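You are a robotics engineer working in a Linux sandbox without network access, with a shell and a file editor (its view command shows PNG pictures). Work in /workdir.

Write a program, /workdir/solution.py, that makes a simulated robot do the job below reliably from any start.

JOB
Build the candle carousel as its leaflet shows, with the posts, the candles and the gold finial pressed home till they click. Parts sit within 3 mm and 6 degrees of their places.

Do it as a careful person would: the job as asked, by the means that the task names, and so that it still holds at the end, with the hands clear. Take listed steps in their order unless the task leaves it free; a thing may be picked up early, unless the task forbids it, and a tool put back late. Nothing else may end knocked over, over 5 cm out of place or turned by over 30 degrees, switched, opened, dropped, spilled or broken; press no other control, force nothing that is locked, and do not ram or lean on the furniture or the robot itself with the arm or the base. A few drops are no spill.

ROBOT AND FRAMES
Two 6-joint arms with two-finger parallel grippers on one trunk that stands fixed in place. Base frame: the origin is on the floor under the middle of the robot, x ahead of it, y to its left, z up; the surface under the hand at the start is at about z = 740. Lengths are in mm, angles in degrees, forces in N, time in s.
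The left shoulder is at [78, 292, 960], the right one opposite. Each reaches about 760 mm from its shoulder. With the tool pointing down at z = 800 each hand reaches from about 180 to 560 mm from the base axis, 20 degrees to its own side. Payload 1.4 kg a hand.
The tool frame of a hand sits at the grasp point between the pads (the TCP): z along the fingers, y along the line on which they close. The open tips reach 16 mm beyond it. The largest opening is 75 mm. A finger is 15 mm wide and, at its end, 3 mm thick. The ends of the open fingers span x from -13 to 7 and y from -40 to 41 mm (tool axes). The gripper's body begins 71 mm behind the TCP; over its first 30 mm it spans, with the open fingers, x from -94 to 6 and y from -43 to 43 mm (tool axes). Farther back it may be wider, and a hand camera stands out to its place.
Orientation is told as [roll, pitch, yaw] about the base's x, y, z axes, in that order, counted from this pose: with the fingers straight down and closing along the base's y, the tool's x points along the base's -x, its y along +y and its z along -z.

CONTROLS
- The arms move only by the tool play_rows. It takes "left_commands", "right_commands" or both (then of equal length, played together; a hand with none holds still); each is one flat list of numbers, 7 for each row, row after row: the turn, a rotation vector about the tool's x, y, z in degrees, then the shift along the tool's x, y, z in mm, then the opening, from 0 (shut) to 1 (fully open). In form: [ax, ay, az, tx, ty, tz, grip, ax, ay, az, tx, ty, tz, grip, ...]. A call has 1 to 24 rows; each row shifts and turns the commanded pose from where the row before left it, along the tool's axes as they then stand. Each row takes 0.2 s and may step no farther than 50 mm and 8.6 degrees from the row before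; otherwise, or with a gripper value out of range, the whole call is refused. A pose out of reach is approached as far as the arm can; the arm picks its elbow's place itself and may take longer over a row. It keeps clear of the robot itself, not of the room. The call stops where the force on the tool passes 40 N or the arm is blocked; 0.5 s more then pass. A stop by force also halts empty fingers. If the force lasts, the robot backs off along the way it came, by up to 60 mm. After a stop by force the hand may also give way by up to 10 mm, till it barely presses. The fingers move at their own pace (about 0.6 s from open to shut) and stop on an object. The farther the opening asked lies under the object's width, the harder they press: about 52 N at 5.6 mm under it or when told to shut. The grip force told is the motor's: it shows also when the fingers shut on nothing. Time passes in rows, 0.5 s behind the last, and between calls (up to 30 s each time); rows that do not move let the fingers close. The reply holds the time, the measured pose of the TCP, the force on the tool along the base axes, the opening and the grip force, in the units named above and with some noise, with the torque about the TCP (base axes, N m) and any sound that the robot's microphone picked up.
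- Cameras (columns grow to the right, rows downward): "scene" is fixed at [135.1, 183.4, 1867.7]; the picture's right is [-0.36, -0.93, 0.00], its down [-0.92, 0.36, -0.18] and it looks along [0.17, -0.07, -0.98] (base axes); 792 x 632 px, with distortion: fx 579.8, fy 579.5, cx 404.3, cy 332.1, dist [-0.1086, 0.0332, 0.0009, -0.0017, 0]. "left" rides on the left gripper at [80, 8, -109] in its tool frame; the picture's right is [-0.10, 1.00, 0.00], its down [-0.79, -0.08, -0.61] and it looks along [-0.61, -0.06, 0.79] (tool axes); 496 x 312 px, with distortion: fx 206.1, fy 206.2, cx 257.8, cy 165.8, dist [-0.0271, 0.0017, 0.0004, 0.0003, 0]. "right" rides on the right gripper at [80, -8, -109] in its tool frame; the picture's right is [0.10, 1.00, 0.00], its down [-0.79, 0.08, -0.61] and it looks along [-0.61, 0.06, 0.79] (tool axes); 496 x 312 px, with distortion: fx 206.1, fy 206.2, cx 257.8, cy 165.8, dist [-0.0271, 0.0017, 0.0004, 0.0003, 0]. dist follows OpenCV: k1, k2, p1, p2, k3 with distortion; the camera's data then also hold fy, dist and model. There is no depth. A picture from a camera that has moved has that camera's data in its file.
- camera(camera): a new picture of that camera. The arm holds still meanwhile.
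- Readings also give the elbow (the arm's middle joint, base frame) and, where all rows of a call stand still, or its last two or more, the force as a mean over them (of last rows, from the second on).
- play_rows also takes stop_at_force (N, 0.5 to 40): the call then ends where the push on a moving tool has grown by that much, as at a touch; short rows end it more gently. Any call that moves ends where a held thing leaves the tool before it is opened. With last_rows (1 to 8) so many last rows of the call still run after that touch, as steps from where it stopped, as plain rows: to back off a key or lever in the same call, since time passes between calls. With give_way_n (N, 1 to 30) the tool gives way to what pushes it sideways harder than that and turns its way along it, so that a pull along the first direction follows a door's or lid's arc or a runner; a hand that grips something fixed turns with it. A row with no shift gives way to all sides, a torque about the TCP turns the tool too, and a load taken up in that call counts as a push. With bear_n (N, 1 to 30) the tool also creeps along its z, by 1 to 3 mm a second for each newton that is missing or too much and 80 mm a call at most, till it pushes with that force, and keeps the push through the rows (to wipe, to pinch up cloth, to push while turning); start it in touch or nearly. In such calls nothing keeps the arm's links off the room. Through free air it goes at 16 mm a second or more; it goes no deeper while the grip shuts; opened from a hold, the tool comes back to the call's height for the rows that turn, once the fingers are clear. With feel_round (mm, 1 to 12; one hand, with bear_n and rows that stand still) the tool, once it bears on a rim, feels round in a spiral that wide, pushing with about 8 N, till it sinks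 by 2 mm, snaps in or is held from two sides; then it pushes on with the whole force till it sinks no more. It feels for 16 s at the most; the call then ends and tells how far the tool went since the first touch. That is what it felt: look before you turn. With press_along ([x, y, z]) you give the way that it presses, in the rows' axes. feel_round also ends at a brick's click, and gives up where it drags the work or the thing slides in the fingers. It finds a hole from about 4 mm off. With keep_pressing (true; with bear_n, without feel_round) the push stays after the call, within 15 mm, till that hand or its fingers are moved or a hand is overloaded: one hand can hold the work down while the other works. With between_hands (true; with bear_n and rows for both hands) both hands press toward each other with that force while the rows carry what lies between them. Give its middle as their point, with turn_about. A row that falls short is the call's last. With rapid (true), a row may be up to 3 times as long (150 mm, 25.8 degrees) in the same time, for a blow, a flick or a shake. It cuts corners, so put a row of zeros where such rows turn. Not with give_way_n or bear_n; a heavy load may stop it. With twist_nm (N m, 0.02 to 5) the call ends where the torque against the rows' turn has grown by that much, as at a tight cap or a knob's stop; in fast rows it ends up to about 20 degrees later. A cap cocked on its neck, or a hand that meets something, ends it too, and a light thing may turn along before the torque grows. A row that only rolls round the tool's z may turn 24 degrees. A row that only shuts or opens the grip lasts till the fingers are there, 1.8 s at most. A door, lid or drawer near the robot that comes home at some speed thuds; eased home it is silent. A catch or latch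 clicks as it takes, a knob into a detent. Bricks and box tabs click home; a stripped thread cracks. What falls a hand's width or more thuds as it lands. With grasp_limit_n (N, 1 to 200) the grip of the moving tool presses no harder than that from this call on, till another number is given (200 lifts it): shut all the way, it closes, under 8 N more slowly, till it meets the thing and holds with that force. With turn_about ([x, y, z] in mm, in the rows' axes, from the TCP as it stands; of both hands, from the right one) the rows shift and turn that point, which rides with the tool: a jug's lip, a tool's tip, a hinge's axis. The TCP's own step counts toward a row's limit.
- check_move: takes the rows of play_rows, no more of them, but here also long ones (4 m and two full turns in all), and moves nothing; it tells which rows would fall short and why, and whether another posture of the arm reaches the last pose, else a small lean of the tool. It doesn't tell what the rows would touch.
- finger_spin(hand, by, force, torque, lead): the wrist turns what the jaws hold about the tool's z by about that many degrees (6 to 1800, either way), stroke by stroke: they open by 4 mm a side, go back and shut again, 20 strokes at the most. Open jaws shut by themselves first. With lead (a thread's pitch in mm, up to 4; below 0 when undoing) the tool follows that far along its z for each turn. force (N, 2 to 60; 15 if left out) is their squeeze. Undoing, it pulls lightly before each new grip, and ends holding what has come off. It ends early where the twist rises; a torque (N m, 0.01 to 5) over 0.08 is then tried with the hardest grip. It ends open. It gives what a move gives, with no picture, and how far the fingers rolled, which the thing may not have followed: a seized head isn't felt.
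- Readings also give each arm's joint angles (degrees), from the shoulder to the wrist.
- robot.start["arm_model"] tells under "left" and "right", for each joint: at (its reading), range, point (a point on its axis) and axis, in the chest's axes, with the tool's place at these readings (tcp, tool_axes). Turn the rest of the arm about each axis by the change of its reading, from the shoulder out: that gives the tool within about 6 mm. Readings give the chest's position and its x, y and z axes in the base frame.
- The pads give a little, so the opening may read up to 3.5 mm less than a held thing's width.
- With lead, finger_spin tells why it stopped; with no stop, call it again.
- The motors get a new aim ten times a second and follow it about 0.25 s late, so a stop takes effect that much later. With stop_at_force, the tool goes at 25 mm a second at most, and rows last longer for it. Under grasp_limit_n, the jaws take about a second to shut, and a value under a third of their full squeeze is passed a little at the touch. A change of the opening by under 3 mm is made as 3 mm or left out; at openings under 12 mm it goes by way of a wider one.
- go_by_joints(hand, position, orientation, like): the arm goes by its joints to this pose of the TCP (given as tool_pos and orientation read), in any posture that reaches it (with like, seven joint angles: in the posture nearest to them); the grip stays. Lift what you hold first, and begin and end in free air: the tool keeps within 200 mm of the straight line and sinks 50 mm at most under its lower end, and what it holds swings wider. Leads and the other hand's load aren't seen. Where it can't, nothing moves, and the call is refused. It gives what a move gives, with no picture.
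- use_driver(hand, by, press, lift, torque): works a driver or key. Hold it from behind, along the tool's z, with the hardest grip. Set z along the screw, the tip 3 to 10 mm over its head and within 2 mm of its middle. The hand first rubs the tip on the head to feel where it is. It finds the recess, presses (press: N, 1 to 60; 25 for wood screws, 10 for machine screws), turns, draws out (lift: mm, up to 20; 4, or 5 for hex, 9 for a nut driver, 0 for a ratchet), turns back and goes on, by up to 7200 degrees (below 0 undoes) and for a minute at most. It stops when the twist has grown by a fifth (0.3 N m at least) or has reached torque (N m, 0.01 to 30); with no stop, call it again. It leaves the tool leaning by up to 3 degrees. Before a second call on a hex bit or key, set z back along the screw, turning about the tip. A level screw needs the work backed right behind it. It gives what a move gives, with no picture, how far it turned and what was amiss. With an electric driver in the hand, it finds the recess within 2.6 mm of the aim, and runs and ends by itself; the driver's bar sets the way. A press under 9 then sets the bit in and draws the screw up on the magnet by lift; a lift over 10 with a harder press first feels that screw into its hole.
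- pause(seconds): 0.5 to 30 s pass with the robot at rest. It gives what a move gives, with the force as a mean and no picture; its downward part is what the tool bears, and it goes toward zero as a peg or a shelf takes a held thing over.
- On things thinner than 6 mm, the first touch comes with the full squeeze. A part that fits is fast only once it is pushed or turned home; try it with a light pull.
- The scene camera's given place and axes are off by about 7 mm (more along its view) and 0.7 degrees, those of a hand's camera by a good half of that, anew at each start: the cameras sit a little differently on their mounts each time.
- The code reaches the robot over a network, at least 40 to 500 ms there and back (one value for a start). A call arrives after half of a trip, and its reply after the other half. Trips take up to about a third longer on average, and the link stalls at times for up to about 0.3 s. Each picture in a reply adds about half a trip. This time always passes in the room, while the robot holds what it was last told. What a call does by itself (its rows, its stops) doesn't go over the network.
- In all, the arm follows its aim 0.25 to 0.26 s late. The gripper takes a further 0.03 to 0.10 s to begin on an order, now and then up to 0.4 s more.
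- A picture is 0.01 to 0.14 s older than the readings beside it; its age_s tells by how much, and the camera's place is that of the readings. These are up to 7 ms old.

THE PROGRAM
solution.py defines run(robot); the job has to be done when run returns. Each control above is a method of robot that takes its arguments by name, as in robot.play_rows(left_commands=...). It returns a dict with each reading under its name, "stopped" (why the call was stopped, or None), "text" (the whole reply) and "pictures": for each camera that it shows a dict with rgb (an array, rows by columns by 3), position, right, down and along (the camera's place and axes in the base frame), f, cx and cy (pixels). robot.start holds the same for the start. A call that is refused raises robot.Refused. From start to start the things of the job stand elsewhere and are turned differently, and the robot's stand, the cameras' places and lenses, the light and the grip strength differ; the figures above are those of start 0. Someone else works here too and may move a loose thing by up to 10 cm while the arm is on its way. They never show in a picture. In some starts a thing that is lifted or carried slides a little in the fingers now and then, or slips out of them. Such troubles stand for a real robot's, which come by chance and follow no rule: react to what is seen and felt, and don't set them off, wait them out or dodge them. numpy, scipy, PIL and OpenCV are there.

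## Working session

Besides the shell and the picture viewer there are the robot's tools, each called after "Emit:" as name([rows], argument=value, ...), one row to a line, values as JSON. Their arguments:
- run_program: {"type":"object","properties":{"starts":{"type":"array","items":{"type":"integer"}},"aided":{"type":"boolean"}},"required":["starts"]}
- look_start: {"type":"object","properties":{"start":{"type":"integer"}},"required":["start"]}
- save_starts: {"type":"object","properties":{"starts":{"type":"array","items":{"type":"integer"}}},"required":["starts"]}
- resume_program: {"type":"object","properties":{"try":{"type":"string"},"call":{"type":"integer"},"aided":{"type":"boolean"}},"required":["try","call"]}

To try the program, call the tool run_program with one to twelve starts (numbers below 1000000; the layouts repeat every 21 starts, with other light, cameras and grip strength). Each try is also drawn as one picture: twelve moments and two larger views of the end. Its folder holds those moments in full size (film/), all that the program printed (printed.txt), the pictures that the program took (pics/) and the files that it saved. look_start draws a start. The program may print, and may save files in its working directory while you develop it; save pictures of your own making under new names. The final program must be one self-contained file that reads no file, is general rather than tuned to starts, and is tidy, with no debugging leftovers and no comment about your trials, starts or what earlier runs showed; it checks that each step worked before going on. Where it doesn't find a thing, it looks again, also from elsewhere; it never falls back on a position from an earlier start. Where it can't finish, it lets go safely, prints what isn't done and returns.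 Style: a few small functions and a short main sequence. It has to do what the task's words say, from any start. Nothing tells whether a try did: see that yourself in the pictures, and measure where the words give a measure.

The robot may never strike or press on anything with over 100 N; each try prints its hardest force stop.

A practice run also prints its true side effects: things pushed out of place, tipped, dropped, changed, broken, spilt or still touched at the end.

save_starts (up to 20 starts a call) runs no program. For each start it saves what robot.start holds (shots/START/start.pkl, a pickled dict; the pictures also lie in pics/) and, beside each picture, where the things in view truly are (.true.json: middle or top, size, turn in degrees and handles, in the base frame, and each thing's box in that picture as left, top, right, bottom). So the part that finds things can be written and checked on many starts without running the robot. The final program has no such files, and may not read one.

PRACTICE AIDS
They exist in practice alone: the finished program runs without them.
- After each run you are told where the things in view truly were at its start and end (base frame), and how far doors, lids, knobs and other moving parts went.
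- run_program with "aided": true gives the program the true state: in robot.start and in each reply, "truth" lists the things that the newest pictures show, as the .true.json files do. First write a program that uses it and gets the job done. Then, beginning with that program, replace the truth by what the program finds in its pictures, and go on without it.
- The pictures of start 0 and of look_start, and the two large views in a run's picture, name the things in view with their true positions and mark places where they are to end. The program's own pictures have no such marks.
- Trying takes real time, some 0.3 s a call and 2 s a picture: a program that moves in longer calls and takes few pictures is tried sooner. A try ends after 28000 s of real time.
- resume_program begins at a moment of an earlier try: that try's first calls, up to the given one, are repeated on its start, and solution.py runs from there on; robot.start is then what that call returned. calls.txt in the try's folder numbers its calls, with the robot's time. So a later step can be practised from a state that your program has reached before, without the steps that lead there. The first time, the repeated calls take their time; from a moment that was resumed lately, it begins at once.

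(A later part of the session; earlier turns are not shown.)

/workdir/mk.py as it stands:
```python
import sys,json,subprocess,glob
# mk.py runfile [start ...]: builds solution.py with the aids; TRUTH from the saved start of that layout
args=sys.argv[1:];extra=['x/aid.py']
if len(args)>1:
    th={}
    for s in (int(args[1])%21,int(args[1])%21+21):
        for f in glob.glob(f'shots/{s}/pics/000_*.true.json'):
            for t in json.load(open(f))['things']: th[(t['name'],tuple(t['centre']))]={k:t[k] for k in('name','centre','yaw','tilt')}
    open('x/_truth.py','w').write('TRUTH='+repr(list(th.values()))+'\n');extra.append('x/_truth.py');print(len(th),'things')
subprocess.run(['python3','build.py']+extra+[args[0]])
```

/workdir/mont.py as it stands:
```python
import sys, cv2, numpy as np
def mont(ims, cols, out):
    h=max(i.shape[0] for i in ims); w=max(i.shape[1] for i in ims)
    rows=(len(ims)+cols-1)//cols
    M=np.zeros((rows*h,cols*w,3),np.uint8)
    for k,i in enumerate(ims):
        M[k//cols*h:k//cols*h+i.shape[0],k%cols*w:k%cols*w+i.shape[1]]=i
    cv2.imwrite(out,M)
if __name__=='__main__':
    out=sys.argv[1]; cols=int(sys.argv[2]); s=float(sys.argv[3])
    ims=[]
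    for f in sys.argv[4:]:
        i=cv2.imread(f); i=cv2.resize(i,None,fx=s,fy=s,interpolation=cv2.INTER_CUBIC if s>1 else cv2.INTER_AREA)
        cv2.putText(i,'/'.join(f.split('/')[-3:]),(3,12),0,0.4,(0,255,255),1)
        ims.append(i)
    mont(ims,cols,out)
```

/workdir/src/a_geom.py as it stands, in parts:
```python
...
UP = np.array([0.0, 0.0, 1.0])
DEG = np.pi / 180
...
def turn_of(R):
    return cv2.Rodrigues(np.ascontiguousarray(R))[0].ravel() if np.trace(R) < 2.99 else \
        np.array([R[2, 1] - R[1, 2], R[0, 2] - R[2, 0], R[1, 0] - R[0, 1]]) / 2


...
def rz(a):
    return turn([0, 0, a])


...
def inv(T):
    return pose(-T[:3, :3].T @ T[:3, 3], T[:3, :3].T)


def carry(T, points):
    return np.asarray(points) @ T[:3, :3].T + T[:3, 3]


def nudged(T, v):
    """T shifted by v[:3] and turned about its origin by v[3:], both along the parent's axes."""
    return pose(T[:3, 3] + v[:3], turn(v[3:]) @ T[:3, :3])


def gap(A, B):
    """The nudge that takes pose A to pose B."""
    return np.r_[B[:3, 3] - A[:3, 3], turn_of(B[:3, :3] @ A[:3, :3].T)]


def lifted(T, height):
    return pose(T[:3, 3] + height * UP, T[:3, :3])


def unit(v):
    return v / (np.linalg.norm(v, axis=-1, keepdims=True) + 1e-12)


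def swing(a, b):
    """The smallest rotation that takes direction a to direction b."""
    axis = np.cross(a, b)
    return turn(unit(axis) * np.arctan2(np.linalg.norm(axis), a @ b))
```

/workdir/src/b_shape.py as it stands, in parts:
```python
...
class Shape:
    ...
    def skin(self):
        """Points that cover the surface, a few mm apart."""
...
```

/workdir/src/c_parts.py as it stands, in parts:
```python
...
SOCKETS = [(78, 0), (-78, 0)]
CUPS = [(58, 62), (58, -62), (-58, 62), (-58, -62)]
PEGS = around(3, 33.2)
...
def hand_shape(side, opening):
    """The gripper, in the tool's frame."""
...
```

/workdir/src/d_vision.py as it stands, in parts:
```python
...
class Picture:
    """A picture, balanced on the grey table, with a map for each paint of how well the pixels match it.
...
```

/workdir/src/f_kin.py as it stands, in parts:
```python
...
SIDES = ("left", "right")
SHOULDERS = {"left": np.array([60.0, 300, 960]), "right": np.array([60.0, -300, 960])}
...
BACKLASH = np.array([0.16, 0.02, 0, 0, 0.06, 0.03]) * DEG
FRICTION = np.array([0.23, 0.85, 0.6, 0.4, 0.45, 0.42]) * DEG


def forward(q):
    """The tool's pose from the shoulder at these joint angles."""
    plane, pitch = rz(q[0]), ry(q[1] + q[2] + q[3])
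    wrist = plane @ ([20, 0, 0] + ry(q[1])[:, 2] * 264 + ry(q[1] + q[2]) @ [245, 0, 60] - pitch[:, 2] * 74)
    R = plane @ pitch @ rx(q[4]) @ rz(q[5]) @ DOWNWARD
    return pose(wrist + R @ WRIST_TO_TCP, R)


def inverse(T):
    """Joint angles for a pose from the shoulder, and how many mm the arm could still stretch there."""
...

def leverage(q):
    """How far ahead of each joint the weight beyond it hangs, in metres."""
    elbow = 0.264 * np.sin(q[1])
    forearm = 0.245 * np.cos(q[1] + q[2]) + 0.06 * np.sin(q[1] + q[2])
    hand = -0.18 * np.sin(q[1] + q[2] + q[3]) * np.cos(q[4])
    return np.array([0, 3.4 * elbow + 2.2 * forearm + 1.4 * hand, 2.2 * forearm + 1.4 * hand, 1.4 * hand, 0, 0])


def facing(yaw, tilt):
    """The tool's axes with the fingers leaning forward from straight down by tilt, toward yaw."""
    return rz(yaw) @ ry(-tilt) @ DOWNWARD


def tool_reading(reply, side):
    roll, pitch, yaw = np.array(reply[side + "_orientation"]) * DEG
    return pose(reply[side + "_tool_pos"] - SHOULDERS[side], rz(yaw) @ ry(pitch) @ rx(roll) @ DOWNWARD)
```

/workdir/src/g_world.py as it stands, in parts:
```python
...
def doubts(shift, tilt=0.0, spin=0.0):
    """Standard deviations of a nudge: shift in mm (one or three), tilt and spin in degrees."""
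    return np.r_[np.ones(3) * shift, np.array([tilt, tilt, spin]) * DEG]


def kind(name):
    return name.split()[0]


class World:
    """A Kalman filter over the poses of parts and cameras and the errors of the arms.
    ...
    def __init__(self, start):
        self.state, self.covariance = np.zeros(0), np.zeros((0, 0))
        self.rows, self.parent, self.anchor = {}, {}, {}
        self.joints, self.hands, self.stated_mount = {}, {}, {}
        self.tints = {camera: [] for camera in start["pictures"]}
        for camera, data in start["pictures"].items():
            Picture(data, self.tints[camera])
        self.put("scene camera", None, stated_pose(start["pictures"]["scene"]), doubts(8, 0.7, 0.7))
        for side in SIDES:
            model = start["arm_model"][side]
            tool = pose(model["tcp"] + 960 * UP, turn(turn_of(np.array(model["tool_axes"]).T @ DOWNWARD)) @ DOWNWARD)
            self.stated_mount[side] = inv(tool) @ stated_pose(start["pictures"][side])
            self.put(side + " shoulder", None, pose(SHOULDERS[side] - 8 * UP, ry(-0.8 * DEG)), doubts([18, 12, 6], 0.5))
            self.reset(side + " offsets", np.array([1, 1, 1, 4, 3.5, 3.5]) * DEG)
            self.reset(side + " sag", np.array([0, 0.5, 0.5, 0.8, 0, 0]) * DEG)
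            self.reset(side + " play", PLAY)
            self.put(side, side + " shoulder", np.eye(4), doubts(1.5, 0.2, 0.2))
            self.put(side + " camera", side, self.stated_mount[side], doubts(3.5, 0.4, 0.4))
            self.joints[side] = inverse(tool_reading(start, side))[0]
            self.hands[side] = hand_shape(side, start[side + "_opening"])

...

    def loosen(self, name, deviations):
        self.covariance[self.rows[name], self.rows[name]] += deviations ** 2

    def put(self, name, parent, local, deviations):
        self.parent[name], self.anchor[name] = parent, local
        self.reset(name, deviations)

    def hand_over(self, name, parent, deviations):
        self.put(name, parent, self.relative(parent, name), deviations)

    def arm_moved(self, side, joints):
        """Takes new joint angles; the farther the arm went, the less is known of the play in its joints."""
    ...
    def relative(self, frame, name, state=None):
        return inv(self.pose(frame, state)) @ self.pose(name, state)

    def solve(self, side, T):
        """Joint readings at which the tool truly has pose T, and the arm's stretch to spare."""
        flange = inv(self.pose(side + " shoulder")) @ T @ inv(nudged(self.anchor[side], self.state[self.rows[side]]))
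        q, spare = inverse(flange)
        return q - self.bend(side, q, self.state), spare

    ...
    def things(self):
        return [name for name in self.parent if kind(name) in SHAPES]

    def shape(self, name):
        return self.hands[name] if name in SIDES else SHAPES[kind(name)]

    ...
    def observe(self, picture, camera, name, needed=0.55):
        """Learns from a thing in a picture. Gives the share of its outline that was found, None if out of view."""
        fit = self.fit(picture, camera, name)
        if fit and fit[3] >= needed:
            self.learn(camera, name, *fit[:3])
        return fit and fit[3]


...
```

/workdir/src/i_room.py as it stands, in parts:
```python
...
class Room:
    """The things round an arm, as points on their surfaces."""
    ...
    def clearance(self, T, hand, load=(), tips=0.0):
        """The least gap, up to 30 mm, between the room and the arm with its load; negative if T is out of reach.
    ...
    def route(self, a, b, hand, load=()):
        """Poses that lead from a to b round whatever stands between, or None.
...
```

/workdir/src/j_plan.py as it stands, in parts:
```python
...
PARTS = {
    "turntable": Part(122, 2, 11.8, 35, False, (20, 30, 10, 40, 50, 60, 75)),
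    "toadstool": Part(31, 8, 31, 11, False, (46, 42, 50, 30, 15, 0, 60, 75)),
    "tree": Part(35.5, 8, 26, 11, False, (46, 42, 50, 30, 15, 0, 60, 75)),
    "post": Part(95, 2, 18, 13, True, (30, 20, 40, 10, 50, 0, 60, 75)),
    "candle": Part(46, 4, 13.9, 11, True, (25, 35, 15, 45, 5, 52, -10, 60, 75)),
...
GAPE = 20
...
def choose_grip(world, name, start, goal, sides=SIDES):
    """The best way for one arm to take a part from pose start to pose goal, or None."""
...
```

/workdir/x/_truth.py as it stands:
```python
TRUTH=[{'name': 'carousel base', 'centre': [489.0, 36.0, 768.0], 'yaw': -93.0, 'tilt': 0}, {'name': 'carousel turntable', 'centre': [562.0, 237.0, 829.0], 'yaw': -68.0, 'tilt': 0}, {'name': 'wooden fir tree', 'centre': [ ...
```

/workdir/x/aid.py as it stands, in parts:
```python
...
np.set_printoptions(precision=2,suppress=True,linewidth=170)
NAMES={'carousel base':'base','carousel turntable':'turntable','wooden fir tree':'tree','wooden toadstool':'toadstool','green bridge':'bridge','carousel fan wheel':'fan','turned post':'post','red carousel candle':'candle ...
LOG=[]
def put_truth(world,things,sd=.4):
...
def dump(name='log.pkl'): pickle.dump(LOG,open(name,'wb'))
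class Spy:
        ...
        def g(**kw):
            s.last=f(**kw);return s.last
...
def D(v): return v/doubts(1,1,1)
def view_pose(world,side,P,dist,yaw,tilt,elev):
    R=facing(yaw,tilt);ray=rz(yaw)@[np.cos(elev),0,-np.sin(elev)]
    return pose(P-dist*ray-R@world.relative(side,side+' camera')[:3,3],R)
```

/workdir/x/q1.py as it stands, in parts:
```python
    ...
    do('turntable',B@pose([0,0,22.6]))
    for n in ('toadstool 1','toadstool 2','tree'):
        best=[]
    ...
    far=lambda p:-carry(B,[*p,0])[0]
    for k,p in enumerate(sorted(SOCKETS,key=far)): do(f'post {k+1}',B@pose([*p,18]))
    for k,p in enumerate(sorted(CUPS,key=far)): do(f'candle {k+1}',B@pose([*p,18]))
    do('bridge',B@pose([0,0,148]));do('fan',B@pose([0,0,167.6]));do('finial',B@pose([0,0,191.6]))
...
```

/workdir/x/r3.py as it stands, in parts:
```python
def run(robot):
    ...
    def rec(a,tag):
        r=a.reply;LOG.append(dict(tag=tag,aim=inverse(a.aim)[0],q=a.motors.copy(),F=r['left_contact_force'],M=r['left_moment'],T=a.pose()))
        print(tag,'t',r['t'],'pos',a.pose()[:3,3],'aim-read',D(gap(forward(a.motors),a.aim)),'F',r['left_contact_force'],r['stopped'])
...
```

```bash
cd /workdir/x && cat > p3.py <<'E'
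from dev import *
L=pickle.load(open('/workdir/runs/010_start2/log.pkl','rb'))
def jac(q): return np.array([gap(forward(q),forward(q+1e-5*e))/1e5**-1 for e in np.eye(6)]).T
X=[];Y=[]
for l in L[1:9]:
    J=jac(l['q']);tau=J.T@np.r_[l['F'],np.array(l['M'])*1000]/1000;X.append(l['aim']-l['q']);Y.append(tau)
    print((l['aim']-l['q'])/DEG,tau,l['M'])
X=np.array(X);Y=np.array(Y)
print([np.polyfit(X[:,j],Y[:,j],1) for j in range(6)])
L=pickle.load(open('/workdir/runs/009_start2/log.pkl','rb'))
for part in (L[:72],L[72:]):
  for j in range(6):
    X=[];Y=[]
    for l in part: X.append((l['aim']-l['q'])[j]);Y.append((jac(l['q'])[:3].T@l['F'])[j]/1000)
    print(j,np.polyfit(X,Y,1),end='; ')
  print()
E
python3 p3.py
```

```text
[ 0.31  1.24  0.93 -0.62  0.44 -0.55] [-0.14 -0.57 -0.13  0.07 -0.09  0.06] [-0.03, 0.08, 0.03]
[ 0.36  1.42  0.98 -0.66  0.48 -0.51] [-0.04 -0.75 -0.87 -0.37 -0.05 -0.  ] [-0.03, 0.07, -0.02]
[ 0.44  1.87  0.96 -0.98  0.44 -0.59] [ 0.06 -2.48 -0.88 -0.11 -0.04  0.01] [-0.01, 0.07, -0.01]
[ 0.3   3.03  0.95 -2.13  0.46 -0.56] [-0.01 -2.9  -0.31  0.36 -0.08  0.05] [-0.02, 0.18, 0.01]
[ 0.37  4.16  0.98 -3.29  0.43 -0.61] [-0.1  -3.86  0.14  0.78 -0.14  0.05] [0.0, 0.17, 0.0]
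[ 0.36  5.32  1.   -4.47  0.44 -0.6 ] [-0.54 -5.48  0.21  1.1  -0.36  0.14] [0.0, 0.24, 0.02]
[ 0.36  6.45  1.05 -5.75  0.43 -0.6 ] [-0.05 -7.18  0.27  1.44 -0.17  0.07] [0.04, 0.33, 0.01]
[ 0.42  7.63  1.1  -7.08  0.44 -0.56] [ 0.03 -8.7  -0.16  1.45 -0.18  0.09] [0.02, 0.41, 0.02]
[array([70.04, -0.54]), array([-69.09,   0.7 ]), array([153.95,  -2.88]), array([-15.9 ,  -0.28]), array([159.12,  -1.37]), array([-33.67,  -0.28])]
0 [-14.56   0.01]; 1 [-22.74   0.  ]; 2 [-31.14  -0.08]; 3 [ 5.75 -0.08]; 4 [-4.3 -0. ]; 5 [0.28 0.  ]; 
0 [-9.16  0.04]; 1 [-20.32   0.28]; 2 [-28.26   0.44]; 3 [-1.28  0.25]; 4 [-5.83  0.  ]; 5 [ 0.54 -0.01]; 
```

```bash
cd /workdir
python3 - <<'E'
p='/workdir/src/f_kin.py';s=open(p).read()
s=s.replace('''FRICTION = np.array([0.23, 0.85, 0.6, 0.4, 0.45, 0.42]) * DEG
''','''FRICTION = np.array([0.22, 0.8, 0.45, 0.38, 0.38, 0.45]) * DEG
STIFFNESS = np.array([80, 80, 80, 12, 10, 10]) * 1000.0
''')
s=s.replace('''def leverage(q):''','''def deflection(q, force, point):
    """How far the joints' aim must lead for the tool to exert a force at a point of its frame."""
    places = [carry(forward(q + step), point) for step in np.eye(6) * 1e-4]
    return (places - carry(forward(q), point)) @ force * 1e4 / STIFFNESS


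def leverage(q):''')
open(p,'w').write(s)
p='/workdir/src/g_world.py';s=open(p).read()
s=s.replace('''    def loosen(self, name, deviations):
        self.covariance[self.rows[name], self.rows[name]] += deviations ** 2
''','''    def loosen(self, name, deviations, height=0.0):
        """Doubts a pose more; the thing is taken to turn about the point at this height on its axis."""
        spread = np.diag(deviations)
        if height:
            spread[:3, 3:] = np.cross(height * self.anchor[name][:3, 2], spread[3:, 3:]).T
        self.covariance[np.ix_(self.rows[name], self.rows[name])] += spread @ spread.T
''')
s=s.replace('''    def hand_over(self, name, parent, deviations):
        self.put(name, parent, self.relative(parent, name), deviations)

''','')
open(p,'w').write(s)
E
cat > src/h_arm.py <<'E'


# ---------------------------------------------------------------- moving an arm

class Arm:
    """Moves one arm to true poses, making up for the friction, backlash and softness of its joints."""

    def __init__(self, robot, world, side):
        self.robot, self.world, self.side = robot, world, side
        self.motors = inverse(tool_reading(robot.start, side))[0]
        self.slack, self.way = np.zeros(6), np.zeros(6)
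        self.lag = np.c_[FRICTION, np.zeros((6, 2))]
        self.doubt = np.array([np.diag([0.2 * f, 0.1 * DEG, 0.25 * DEG]) ** 2 for f in FRICTION])
        self.opening = self.width = 75.0
        self.reply, self.aim = robot.start, None
        self.take_stand()

    def pose(self):
        return self.world.pose(self.side)

    def take_stand(self):
        """Makes the pose that the arm is in its aim."""
        reading = tool_reading(self.reply, self.side)
        self.note(self.robot.go_by_joints(hand=self.side, position=list(self.reply[self.side + "_tool_pos"]),
                                          orientation=list(self.reply[self.side + "_orientation"])))
        self.aim, self.way = reading, np.zeros(6)

    def track(self, motors):
        self.slack = np.clip(self.slack - (motors - self.motors), -BACKLASH, BACKLASH)
        self.motors = motors

    def read(self, tool):
        self.track(inverse(tool)[0])
        self.world.arm_moved(self.side, self.motors + self.slack)

    def note(self, reply):
        self.reply, self.width = reply, reply[self.side + "_opening"]
        self.read(tool_reading(reply, self.side))
        self.world.hands[self.side] = hand_shape(self.side, round(self.width * 4) / 4)

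    def play(self, aims, **options):
        """Sends the tool's aim through these poses, a row for each."""
        rows = []
        for aim in aims:
            start, change = self.aim, gap(self.aim, aim)
            count = int(max(np.linalg.norm(change[:3]) / 49, np.linalg.norm(change[3:]) / (8.4 * DEG))) + 1
            for share in np.arange(1, count + 1) / count:
                step, self.aim = inv(self.aim) @ nudged(start, change * share), nudged(start, change * share)
                rows += [*(turn_of(step[:3, :3]) / DEG), *step[:3, 3], self.opening / 75]
        for first in range(0, len(rows), 7 * 24):
            commands = [float(v) for v in rows[first:first + 7 * 24]]
            self.note(self.robot.play_rows(**{self.side + "_commands": commands}, **options))
            if self.reply["stopped"]:
                break
        reply = self.reply
        if reply["stopped"] or "bear_n" in options:
            self.take_stand()
        return reply

    def grip(self, opening, **options):
        self.opening = opening
        return self.play([self.aim], **options)

    def lag_rates(self, q):
        """What the joints' lag behind their aim depends on: way of motion, a constant, and the weight they bear."""
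        return np.c_[self.way, np.ones(6), leverage(q)]

    def follow(self, path, forces=None, point=np.zeros(3), rest=1):
        """Moves the joints through a path of angles, exerting these forces at a point of the tool's frame."""
        links, aims = self.motors + self.slack, []
        for number, q in enumerate(path):
            moving = np.abs(q - links) > 0.03 * DEG
            self.way, links = np.where(moving, np.sign(q - links), self.way), np.where(moving, q, links)
            aim = q + self.way * BACKLASH + (self.lag * self.lag_rates(q)).sum(1)
            aims.append(forward(aim if forces is None else aim + deflection(q, forces[number], point)))
        for q in path[:-1]:
            self.track(q)
        reply = self.play(aims + aims[-1:] * rest)
        return reply

    def learn_lag(self):
        """Learns from how far the joints stayed behind their aim after a free move."""
        rates = self.lag_rates(self.motors)
        surprise = inverse(self.aim)[0] - self.motors - (self.lag * rates).sum(1)
        for joint in np.flatnonzero(np.abs(surprise * self.way) < 1.2 * DEG):
            self.doubt[joint] += np.eye(3) * (0.015 * DEG) ** 2
            shared = self.doubt[joint] @ rates[joint]
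            gain = shared / (rates[joint] @ shared + (0.2 * DEG) ** 2)
            self.lag[joint] += gain * surprise[joint]
            self.doubt[joint] -= np.outer(gain, shared)

    def line(self, goals, step=30.0):
        """Joint angles along straight lines through the goal poses, slowing down toward the last."""
        path, here, q = [], self.pose(), self.motors
        for number, goal in enumerate(goals):
            change, end = gap(here, goal), self.world.solve(self.side, goal)[0]
            if number < len(goals) - 1 and np.abs(end - q).max() < 0.1 * DEG:
                continue
            count = int(max(np.linalg.norm(change[:3]) / step, np.linalg.norm(change[3:]) / (6.5 * DEG),
                            np.abs(end - q).max() / (7 * DEG))) + 1
            shares = np.arange(1, count + 1) / count
            if number == len(goals) - 1 and np.linalg.norm(change[:3]) / count > 8:
                shares = np.r_[shares[:-1], 1 - np.array([0.4, 0.1, 0]) / count]
            path += [self.world.solve(self.side, nudged(here, change * share))[0] for share in shares]
            here, q = goal, end
        return path

    def move(self, *goals, step=30.0):
        """A move through free air."""
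        reply = self.follow(self.line(goals, step))
        if not reply["stopped"]:
            self.learn_lag()
        return reply

    def picture(self):
        """A picture from the hand's camera, taken at rest."""
        for _ in range(3):
            picture = Picture(self.robot.camera(camera=self.side)["pictures"][self.side], self.world.tints[self.side])
            before = forward(self.motors)
            self.read(pose(-SHOULDERS[self.side]) @ picture.stated @ inv(self.world.stated_mount[self.side]))
            if np.linalg.norm(gap(before, forward(self.motors)) * doubts(1, 200 / DEG, 200 / DEG)) < 1.2:
                break
        return picture
E
cat >> x/aid.py <<'E'
def heard(r): return ' / '.join(l for l in r['text'].split('\n') if not l.startswith(('left_','right_','chest','t:','stops so far','left joints','right joints')))
def snap(W,side,data,tag,**k):
    cam=side+' camera'
    LOG.append(dict(tag=tag,side=side,pic=data,tints=list(W.tints[side]),cam=W.pose(cam),poses={n:W.pose(n) for n in W.things()+list(SIDES)},opening={s:W.hands[s].extent[:4,1].max()*-2 for s in SIDES},**k))
E
cat > x/r4.py <<'E'
class Shop:
    def __init__(s,robot):
        s.robot=robot;s.world=World(robot.start);s.arms={x:Arm(robot,s.world,x) for x in SIDES};s.seen=set()
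    def held(s,side): return [n for n in s.world.things() if s.world.parent[n]==side]
    def travel(s,side,T,without=()):
        W=s.world;a=s.arms[side];load=[carry(W.relative(side,n),W.shape(n).skin[::3]) for n in s.held(side)]
        room=Room(W,side,max(T[0,3],a.pose()[0,3])+35);way=room.route(a.pose(),T,hand_shape(side,round(max(a.opening,a.width))),load[0] if load else ())
        if not way: print('NO ROUTE');way=[lifted(a.pose(),120),lifted(T,120),T]
        r=a.move(*way);print('  travel',side,len(way),'err',gap(T,a.pose())[:3],'t',r['t'],heard(r))
    def park(s,side):
        sg=1 if side=='left' else -1;T=pose(SHOULDERS[side]+rz(sg*55*DEG)@[250,0,70],facing(sg*55*DEG,0))
        if np.linalg.norm(gap(T,s.arms[side].pose())[:3])>40: s.travel(side,T)
    def look(s,side,*names):
        W=s.world;a=s.arms[side];p=a.picture();cam=side+' camera';out=[]
        if (side,round(a.width/12)) not in s.seen: s.seen.add((side,round(a.width/12)));names=(side,)+names
        for n in names:
            e=W.relative(cam,n);f=W.observe(p,cam,n,.45)
            if f is not None: out.append(f'{n} {f:.2f} d={np.linalg.norm(carry(e,W.shape(n).middle)-carry(W.relative(cam,n),W.shape(n).middle)):.1f}')
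        snap(W,side,s.robot.last['pictures'][side],'look');print('  look',len(LOG)-1,', '.join(out))
    def take(s,name,g,near=()):
        W=s.world;side=g.side;a=s.arms[side];part=PARTS[kind(name)];rel=inv(W.pose(name))@g.pick;T=lambda:W.pose(name)@rel
        s.park(SIDES[side=='left']);a.opening=min(75,part.width+GAPE)
        room=Room(W,side,g.pick[0,3]+35);hand=hand_shape(side,a.opening)
        offs=[T()@pose([0,0,-d]) for d in (85,65)]+[lifted(T(),d) for d in (70,50)]
        s.travel(side,max(offs,key=lambda X:min(room.clearance(X,hand),15)));s.look(side,*near,name)
        a.move(T(),step=15);s.look(side,*near,name);e=gap(a.pose(),T())[:3]@a.pose()[:3,:3];print('  grasp err',e)
        for k in range(2):
            if np.abs(e).max()<2: break
            a.move(T());e=gap(a.pose(),T())[:3]@a.pose()[:3,:3];print('  grasp err',e)
        r=a.grip(0);print('  width',a.width,r[side+'_grip_force'],heard(r))
        L=W.relative(side,name);at=carry(L,part.height*UP)*[1,0,1];R=swing(L[:3,2],unit(L[:3,2]*[1,0,1]))@L[:3,:3]
        if name=='bridge': R=swing(R[:,0],unit(R[:,0]*[1,0,1]))@R
        W.put(name,side,pose(at-part.height*R[:,2],R),doubts(0));W.loosen(name,np.r_[1.2,.4,1.2,np.array([.7,2,.7])*DEG],part.height)
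        W.covariance[np.ix_(W.rows[name][3:],W.rows[name][3:])]+=np.outer(R[:,2],R[:,2])*(4*DEG)**2*(name!='bridge')
        r=a.move(lifted(a.pose(),35),step=12);print('  lifted',a.width,heard(r));s.look(side,*near,name);print('  in hand',D(gap(W.anchor[name],W.relative(side,name))))
    def insert(s,name,g,parent,local,near):
        W=s.world;side=g.side;a=s.arms[side];part=PARTS[kind(name)]
        def goal(h,T=None):
            S=W.pose(parent)@local;L=W.relative(side,name);R=((a.pose() if T is None else T)@L)[:3,:3];R=swing(R[:,2],S[:3,2])@R
            if name=='bridge': R=swing(R[:,0],S[:3,0]*np.sign(S[:3,0]@R[:,0]))@R
            return pose(carry(S,h*UP),R)@inv(L)
        def off(): return carry(inv(W.pose(parent)@local),W.pose(name)[:3,3])
        def say(tag,r): print('  ',tag,'off',off()[:2],'h %.1f'%off()[2],'F',r.get(side+'_mean force',r[side+'_contact_force']),'t',r['t'],heard(r))
        s.travel(side,goal(part.travel+22,g.place));W.loosen(name,doubts(.5,.5,.5),part.height);s.look(side,*near,name)
        say('hover',a.move(goal(part.travel+7),step=6));s.look(side,*near,name)
        sp=W.spread(parent,name);print('   sd',D(np.sqrt(np.diag(sp))),'off',off())
        r=a.follow(a.line([goal(part.travel-6)],3));say('enter',r)
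        if off()[2]>part.travel-3:
            s.look(side,*near,name)
            r=a.play([a.aim]*2,bear_n=8,feel_round=5,press_along=[float(v) for v in -a.pose()[2,:3]]);say('feel',r)
        r=a.follow(a.line([goal(0)],5));say('down',r)
        foot=W.relative(side,name)[:3,3]
        for f in (4,10,18,26,34) if part.clicks else (4,):
            q=a.line([goal(min(off()[2],part.travel))])[-1];r=a.follow([q]*2,[-f*.6*UP,-f*UP],foot,2);say(f'press {f}',r)
            if 'click' in r['text']: break
        s.look(side,*near)
        a.follow([a.motors]);say('eased',a.reply)
        a.grip(min(75,part.width+GAPE));P=W.relative(parent,name);R=swing(P[:3,2],UP)@P[:3,:3]
        W.put(name,parent,pose(local[:3,3],R),doubts([.3,.3,1],.7,5));W.loosen('base',doubts([1,1,0],0,.5))
        if parent=='turntable': W.loosen(parent,doubts(.1,.3,3))
        room=Room(W,side);hand=W.hands[side]
        a.move(max([a.pose()@pose([0,0,-60]),lifted(a.pose(),60)],key=lambda X:room.clearance(nudged(a.pose(),gap(a.pose(),X)/2),hand)+room.clearance(X,hand)),step=15)
        s.look(side,*near,name);print('  seated',D(gap(local,W.relative(parent,name))))
    def mount(s,name,parent,local,near_pick,near):
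        W=s.world;g=choose_grip(W,name,W.pose(name),W.pose(parent)@local)
        print(name,g and g[:3],'t',s.arms['left'].reply['t'],flush=True)
        if g: s.take(name,g,near_pick);s.insert(name,g,parent,local,near)
def run(robot):
    robot=Spy(robot);s=Shop(robot);W=s.world;put_truth(W,TRUTH,1)
    try:
        for x in SIDES: s.park(x)
        for x,b in (('left',-30),('right',35)):
            P=W.pose('base')[:3,3];s.travel(x,view_pose(W,x,P,330,b*DEG,30*DEG,36*DEG));s.look(x,'base','block','turntable','tree','fan','bridge');s.park(x)
        s.mount('turntable','base',pose([0,0,22.6]),(),('base',))
        peg=min(PEGS,key=lambda p:carry(W.pose('turntable'),[*p,0])@[.87,-.5,0]);s.mount('toadstool 1','turntable',pose([*peg,6]),(),('base','turntable'))
        far=lambda p:-carry(W.pose('base'),[*p,0])[0]
        for k,p in enumerate(sorted(SOCKETS,key=far)): s.mount(f'post {k+1}','base',pose([*p,18]),('block',),('base',))
        for k,p in enumerate(sorted(CUPS,key=far)[2:]): s.mount(f'candle {k+1}','base',pose([*p,18]),('block',),('base','post 1','post 2'))
        s.mount('bridge','base',pose([0,0,148]),(),('base','post 1','post 2','turntable'))
        s.mount('fan','turntable',pose([0,0,145]),(),('base','bridge','post 1','post 2','turntable'))
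        s.mount('finial','turntable',pose([0,0,169]),(),('base','bridge','fan','turntable'))
    finally: dump()
E
python3 mk.py x/r4.py 2
```

```text
15 things
```

Emit:
run_program(starts=[2])

```text
start 2: the program ran to its end; ended at 459 s after 259 calls; force stops 4, the hardest at 114 N; side effects: none; picture: runs/011_start2/film.png
truly, at the start (base frame, mm): carousel base middle [489.0, 36.0, 768.0], turned -93.0 degrees; carousel turntable middle [562.0, 237.0, 829.0], turned -68.0 degrees; wooden fir tree middle [382.0, 192.0, 771.0], turned -48.0 degrees; wooden toadstool middle [385.0, 447.0, 763.0], turned -74.0 degrees; wooden toadstool middle [597.0, 373.0, 763.0], turned 144.0 degrees; green bridge middle [306.0, 27.0, 747.0], turned 107.0 degrees; carousel fan wheel middle [372.0, -201.0, 752.0], turned -33.0 degrees; turned post middle [596.0, -223.0, 818.0], turned -82.0 degrees; turned post middle [605.0, -282.0, 818.0], turned -82.0 degrees; red carousel candle middle [528.0, -172.0, 778.0], turned -82.0 degrees; red carousel candle middle [537.0, -232.0, 778.0], turned -82.0 degrees; red carousel candle middle [546.0, -291.0, 778.0], turned -82.0 degrees; red carousel candle middle [588.0, -164.0, 778.0], turned -82.0 degrees; gold finial middle [311.0, 339.0, 751.0], turned 166.0 degrees
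truly, at the end (base frame, mm): carousel base middle [494.0, 40.0, 768.0], turned -99.0 degrees; carousel turntable middle [575.0, 248.0, 829.0], turned -70.0 degrees; wooden fir tree middle [382.0, 192.0, 771.0], turned -48.0 degrees; wooden toadstool middle [457.0, 420.0, 754.0], turned -92.0 degrees; wooden toadstool middle [597.0, 373.0, 763.0], turned 144.0 degrees; green bridge middle [309.0, 28.0, 747.0], turned 105.0 degrees; carousel fan wheel middle [372.0, -201.0, 752.0], turned -33.0 degrees; turned post middle [595.0, -224.0, 818.0], turned -82.0 degrees; turned post middle [502.0, -28.0, 837.0], turned -53.0 degrees; red carousel candle middle [442.0, 107.0, 793.0], turned -56.0 degrees; red carousel candle middle [424.0, -8.0, 793.0], turned -58.0 degrees; red carousel candle middle [543.0, -291.0, 778.0], turned -82.0 degrees; red carousel candle middle [587.0, -164.0, 778.0], turned -82.0 degrees; gold finial middle [319.0, 372.0, 751.0], turned -138.0 degrees; drilled storage block middle [565.0, -227.0, 751.0], turned -82.0 degrees; carousel leaflet middle [772.0, 2.0, 873.0], turned -86.0 degrees
 27.16 -96.59 -37.25]
   enter off [ 29.35 -93.88] h -49.1 F [-1.8, 0.3, 0.0] t 411.2 
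   down off [ 29.37 -93.3 ] h -76.1 F [-2.87, -0.43, -0.94] t 417.4 
   press 4 off [   2.77 -106.74] h -184.7 F [-0.92, 0.63, 1.44] t 419.1 
  look 58 base 0.80 d=1.1, bridge 0.00 d=0.0, post 1 0.05 d=0.0, turntable 0.00 d=0.0
   eased off [  33.83 -196.28] h -257.1 F [2.1, 0.0, 1.9] t 420.6 left hand out of reach, approached as far as the arm can: row 3 (row 3: the arm would meet the robot's body; short by 4.0 mm and 0.0 degrees)
  look 59 base 0.49 d=1.3, turntable 0.11 d=0.0
  seated [-0.    0.    0.   -0.    0.   30.54]
finial (np.float64(106.43202057107266), 'left', 70) t 422.7
  travel left 1 err [ -91.43 -221.5   -85.8 ] t 424.2 stopped in row 2 (left hand): the force on the tool passed its limit at 72 N (the readings are from after the stop); the commanded pose is now the measured one
  look 60 
  look 61 finial 0.00 d=0.0
  grasp err [-2.09  0.45  2.36]
  grasp err [-3.6   1.48 -2.17]
  grasp err [-2.95  1.39  0.65]
  width 0.0 39.9 
  lifted 0.0 
  look 62 finial 0.00 d=0.0
  in hand [-0.  0. -0.  0.  0.  0.]
  travel left 5 err [-3.51  1.66 -4.76] t 440.0 
  look 63 bridge 0.04 d=0.0, fan 0.07 d=0.0, turntable 0.00 d=0.0, finial 0.01 d=0.0
   hover off [-0.74 -3.2 ] h 13.5 F [-1.1, -0.2, 1.2] t 441.7 
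  look 64 bridge 0.07 d=0.0, fan 0.06 d=0.0, turntable 0.07 d=0.0, finial 0.01 d=0.0
   sd [3.17 3.08 1.94 1.66 1.9  7.74] off [-0.34 -3.08 13.86]
   enter off [-1.09 -2.17] h 1.4 F [-0.4, 0.1, 1.8] t 443.7 
   down off [-0.97 -1.86] h -2.1 F [1.4, -0.7, 1.7] t 444.8 
   press 4 off [-14.58 -12.28] h -39.1 F [-1.07, 0.08, 1.96] t 446.2 
   press 10 off [-45.21 -29.26] h -120.5 F [-0.3, -0.16, 1.28] t 447.8 
   press 18 off [-38.9  -36.47] h -187.8 F [-1.6, 0.8, 14.5] t 449.6 
   press 26 off [ -9.85 -24.42] h -176.7 F [-2.1, -0.5, 11.1] t 450.8 stopped in row 3 (left hand): the force on the tool passed its limit at 114 N (the readings are from after the stop); the commanded pose is now the measured one
   press 34 off [ -6.46 -25.15] h -179.2 F [-1.1, 1.0, 3.7] t 453.2 stopped in row 5 (left hand): the force on the tool passed its limit at 46 N (the readings are from after the stop); the commanded pose is now the measured one
  look 65 base 0.43 d=0.0, turntable 0.00 d=0.0
   eased off [ -5.3  -26.85] h -178.5 F [0.7, 0.5, -1.5] t 455.4 
  look 66 base 0.41 d=0.0, bridge 0.00 d=0.0, turntable 0.13 d=0.0
  seated [   0.      0.      0.     -0.     -0.   -148.11]
```

```bash
cd /workdir && ls -la . src x runs && wc -l src/*.py x/*.py
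```

```text
.:
total 112
drwxr-xr-x  9 agent agent  4096 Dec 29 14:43 .
drwxr-xr-x 22 root  root   4096 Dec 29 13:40 ..
-rw-r--r--  1 agent agent   186 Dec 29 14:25 build.py
-rw-r--r--  1 agent agent   628 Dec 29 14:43 mk.py
-rw-r--r--  1 agent agent   689 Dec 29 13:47 mont.py
drwxr-xr-x  2 agent agent  4096 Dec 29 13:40 pics
drwxr-xr-x 13 agent agent  4096 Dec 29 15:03 runs
drwxr-xr-x 42 agent agent  4096 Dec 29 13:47 shots
-rw-r--r--  1 agent agent 57319 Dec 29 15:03 solution.py
drwxr-xr-x  2 agent agent  4096 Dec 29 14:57 src
drwxr-xr-x  3 agent agent  4096 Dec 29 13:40 start0
-rw-r--r--  1 agent agent  1097 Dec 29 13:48 tab.py
drwxr-xr-x  2 agent agent  4096 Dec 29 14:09 v
drwxr-xr-x  2 agent agent  4096 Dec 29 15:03 x

runs:
total 52
drwxr-xr-x 13 agent agent 4096 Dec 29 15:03 .
drwxr-xr-x  9 agent agent 4096 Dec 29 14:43 ..
drwxr-xr-x  3 agent agent 4096 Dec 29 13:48 003_start3
drwxr-xr-x  4 agent agent 4096 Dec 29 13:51 004_start1
drwxr-xr-x  4 agent agent 4096 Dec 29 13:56 005_start1
drwxr-xr-x  4 agent agent 4096 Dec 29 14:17 006_start1
drwxr-xr-x  4 agent agent 4096 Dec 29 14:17 006_start23
drwxr-xr-x  4 agent agent 4096 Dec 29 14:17 006_start36
drwxr-xr-x  4 agent agent 4096 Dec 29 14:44 007_start2
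drwxr-xr-x  4 agent agent 4096 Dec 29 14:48 008_start2
drwxr-xr-x  4 agent agent 4096 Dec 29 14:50 009_start2
drwxr-xr-x  4 agent agent 4096 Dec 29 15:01 010_start2
drwxr-xr-x  4 agent agent 4096 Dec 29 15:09 011_start2

src:
total 72
drwxr-xr-x 2 agent agent 4096 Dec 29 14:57 .
drwxr-xr-x 9 agent agent 4096 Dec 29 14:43 ..
-rw-r--r-- 1 agent agent 1619 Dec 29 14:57 a_geom.py
-rw-r--r-- 1 agent agent 6077 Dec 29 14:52 b_shape.py
-rw-r--r-- 1 agent agent 4212 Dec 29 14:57 c_parts.py
-rw-r--r-- 1 agent agent 8138 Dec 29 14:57 d_vision.py
-rw-r--r-- 1 agent agent 3216 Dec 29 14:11 e_fit.py
-rw-r--r-- 1 agent agent 2756 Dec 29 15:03 f_kin.py
-rw-r--r-- 1 agent agent 7356 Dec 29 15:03 g_world.py
-rw-r--r-- 1 agent agent 6049 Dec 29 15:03 h_arm.py
-rw-r--r-- 1 agent agent 5049 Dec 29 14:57 i_room.py
-rw-r--r-- 1 agent agent 3261 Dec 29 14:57 j_plan.py

x:
total 760
drwxr-xr-x 2 agent agent   4096 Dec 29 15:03 .
drwxr-xr-x 9 agent agent   4096 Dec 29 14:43 ..
-rw-r--r-- 1 agent agent   1332 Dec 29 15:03 _truth.py
-rw-r--r-- 1 agent agent   1783 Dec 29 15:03 aid.py
-rw-r--r-- 1 agent agent    510 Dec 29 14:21 baseP.pkl
-rw-r--r-- 1 agent agent   3277 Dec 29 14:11 basefit.pkl
-rw-r--r-- 1 agent agent 305030 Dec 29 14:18 cal.pkl
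-rw-r--r-- 1 agent agent 305064 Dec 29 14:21 cal2.pkl
-rw-r--r-- 1 agent agent   1991 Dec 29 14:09 col.py
-rw-r--r-- 1 agent agent   3135 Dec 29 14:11 dev.py
-rw-r--r-- 1 agent agent    767 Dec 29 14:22 f1.py
-rw-r--r-- 1 agent agent   1173 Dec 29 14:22 f2.py
-rw-r--r-- 1 agent agent   7654 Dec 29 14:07 fit0.py
-rw-r--r-- 1 agent agent   3146 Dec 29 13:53 lib0.py
-rw-r--r-- 1 agent agent   1208 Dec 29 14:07 m1.py
-rw-r--r-- 1 agent agent   1690 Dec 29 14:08 m2.py
-rw-r--r-- 1 agent agent   2281 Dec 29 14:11 m3.py
-rw-r--r-- 1 agent agent   1098 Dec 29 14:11 m4.py
-rw-r--r-- 1 agent agent   1410 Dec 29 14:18 m5.py
-rw-r--r-- 1 agent agent   1360 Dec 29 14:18 m6.py
-rw-r--r-- 1 agent agent   3719 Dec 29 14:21 m7.py
-rw-r--r-- 1 agent agent   1601 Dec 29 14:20 m8.py
-rw-r--r-- 1 agent agent    794 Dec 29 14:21 m9.py
-rw-r--r-- 1 agent agent    206 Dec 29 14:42 p1.py
-rw-r--r-- 1 agent agent    398 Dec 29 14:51 p2.py
-rw-r--r-- 1 agent agent    704 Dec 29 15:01 p3.py
-rw-r--r-- 1 agent agent   1561 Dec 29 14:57 q1.py
-rw-r--r-- 1 agent agent   2460 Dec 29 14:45 r1.py
-rw-r--r-- 1 agent agent   1105 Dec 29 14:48 r2.py
-rw-r--r-- 1 agent agent   2449 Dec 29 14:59 r3.py
-rw-r--r-- 1 agent agent   6465 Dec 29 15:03 r4.py
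-rw-r--r-- 1 agent agent   1873 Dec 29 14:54 s0.py
-rw-r--r-- 1 agent agent    464 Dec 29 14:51 s1.py
-rw-r--r-- 1 agent agent   1509 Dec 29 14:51 s2.py
-rw-r--r-- 1 agent agent   1124 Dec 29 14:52 s3.py
-rw-r--r-- 1 agent agent    412 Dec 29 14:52 s4.py
-rw-r--r-- 1 agent agent   1915 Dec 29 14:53 s5.py
-rw-r--r-- 1 agent agent    789 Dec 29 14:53 s6.py
-rw-r--r-- 1 agent agent   1267 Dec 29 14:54 s7.py
-rw-r--r-- 1 agent agent   1079 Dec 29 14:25 t1.py
    72 src/a_geom.py
   102 src/b_shape.py
    66 src/c_parts.py
   150 src/d_vision.py
    59 src/e_fit.py
    58 src/f_kin.py
   149 src/g_world.py
   123 src/h_arm.py
    97 src/i_room.py
    71 src/j_plan.py
     1 x/_truth.py
    30 x/aid.py
    31 x/col.py
    47 x/dev.py
    11 x/f1.py
    15 x/f2.py
   115 x/fit0.py
    58 x/lib0.py
    22 x/m1.py
    28 x/m2.py
    29 x/m3.py
    21 x/m4.py
    26 x/m5.py
    22 x/m6.py
    56 x/m7.py
    23 x/m8.py
    12 x/m9.py
     5 x/p1.py
     7 x/p2.py
    16 x/p3.py
    30 x/q1.py
    37 x/r1.py
    17 x/r2.py
    37 x/r3.py
    82 x/r4.py
    28 x/s0.py
     9 x/s1.py
    19 x/s2.py
    12 x/s3.py
    10 x/s4.py
    27 x/s5.py
    10 x/s6.py
    20 x/s7.py
    12 x/t1.py
  1872 total
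```

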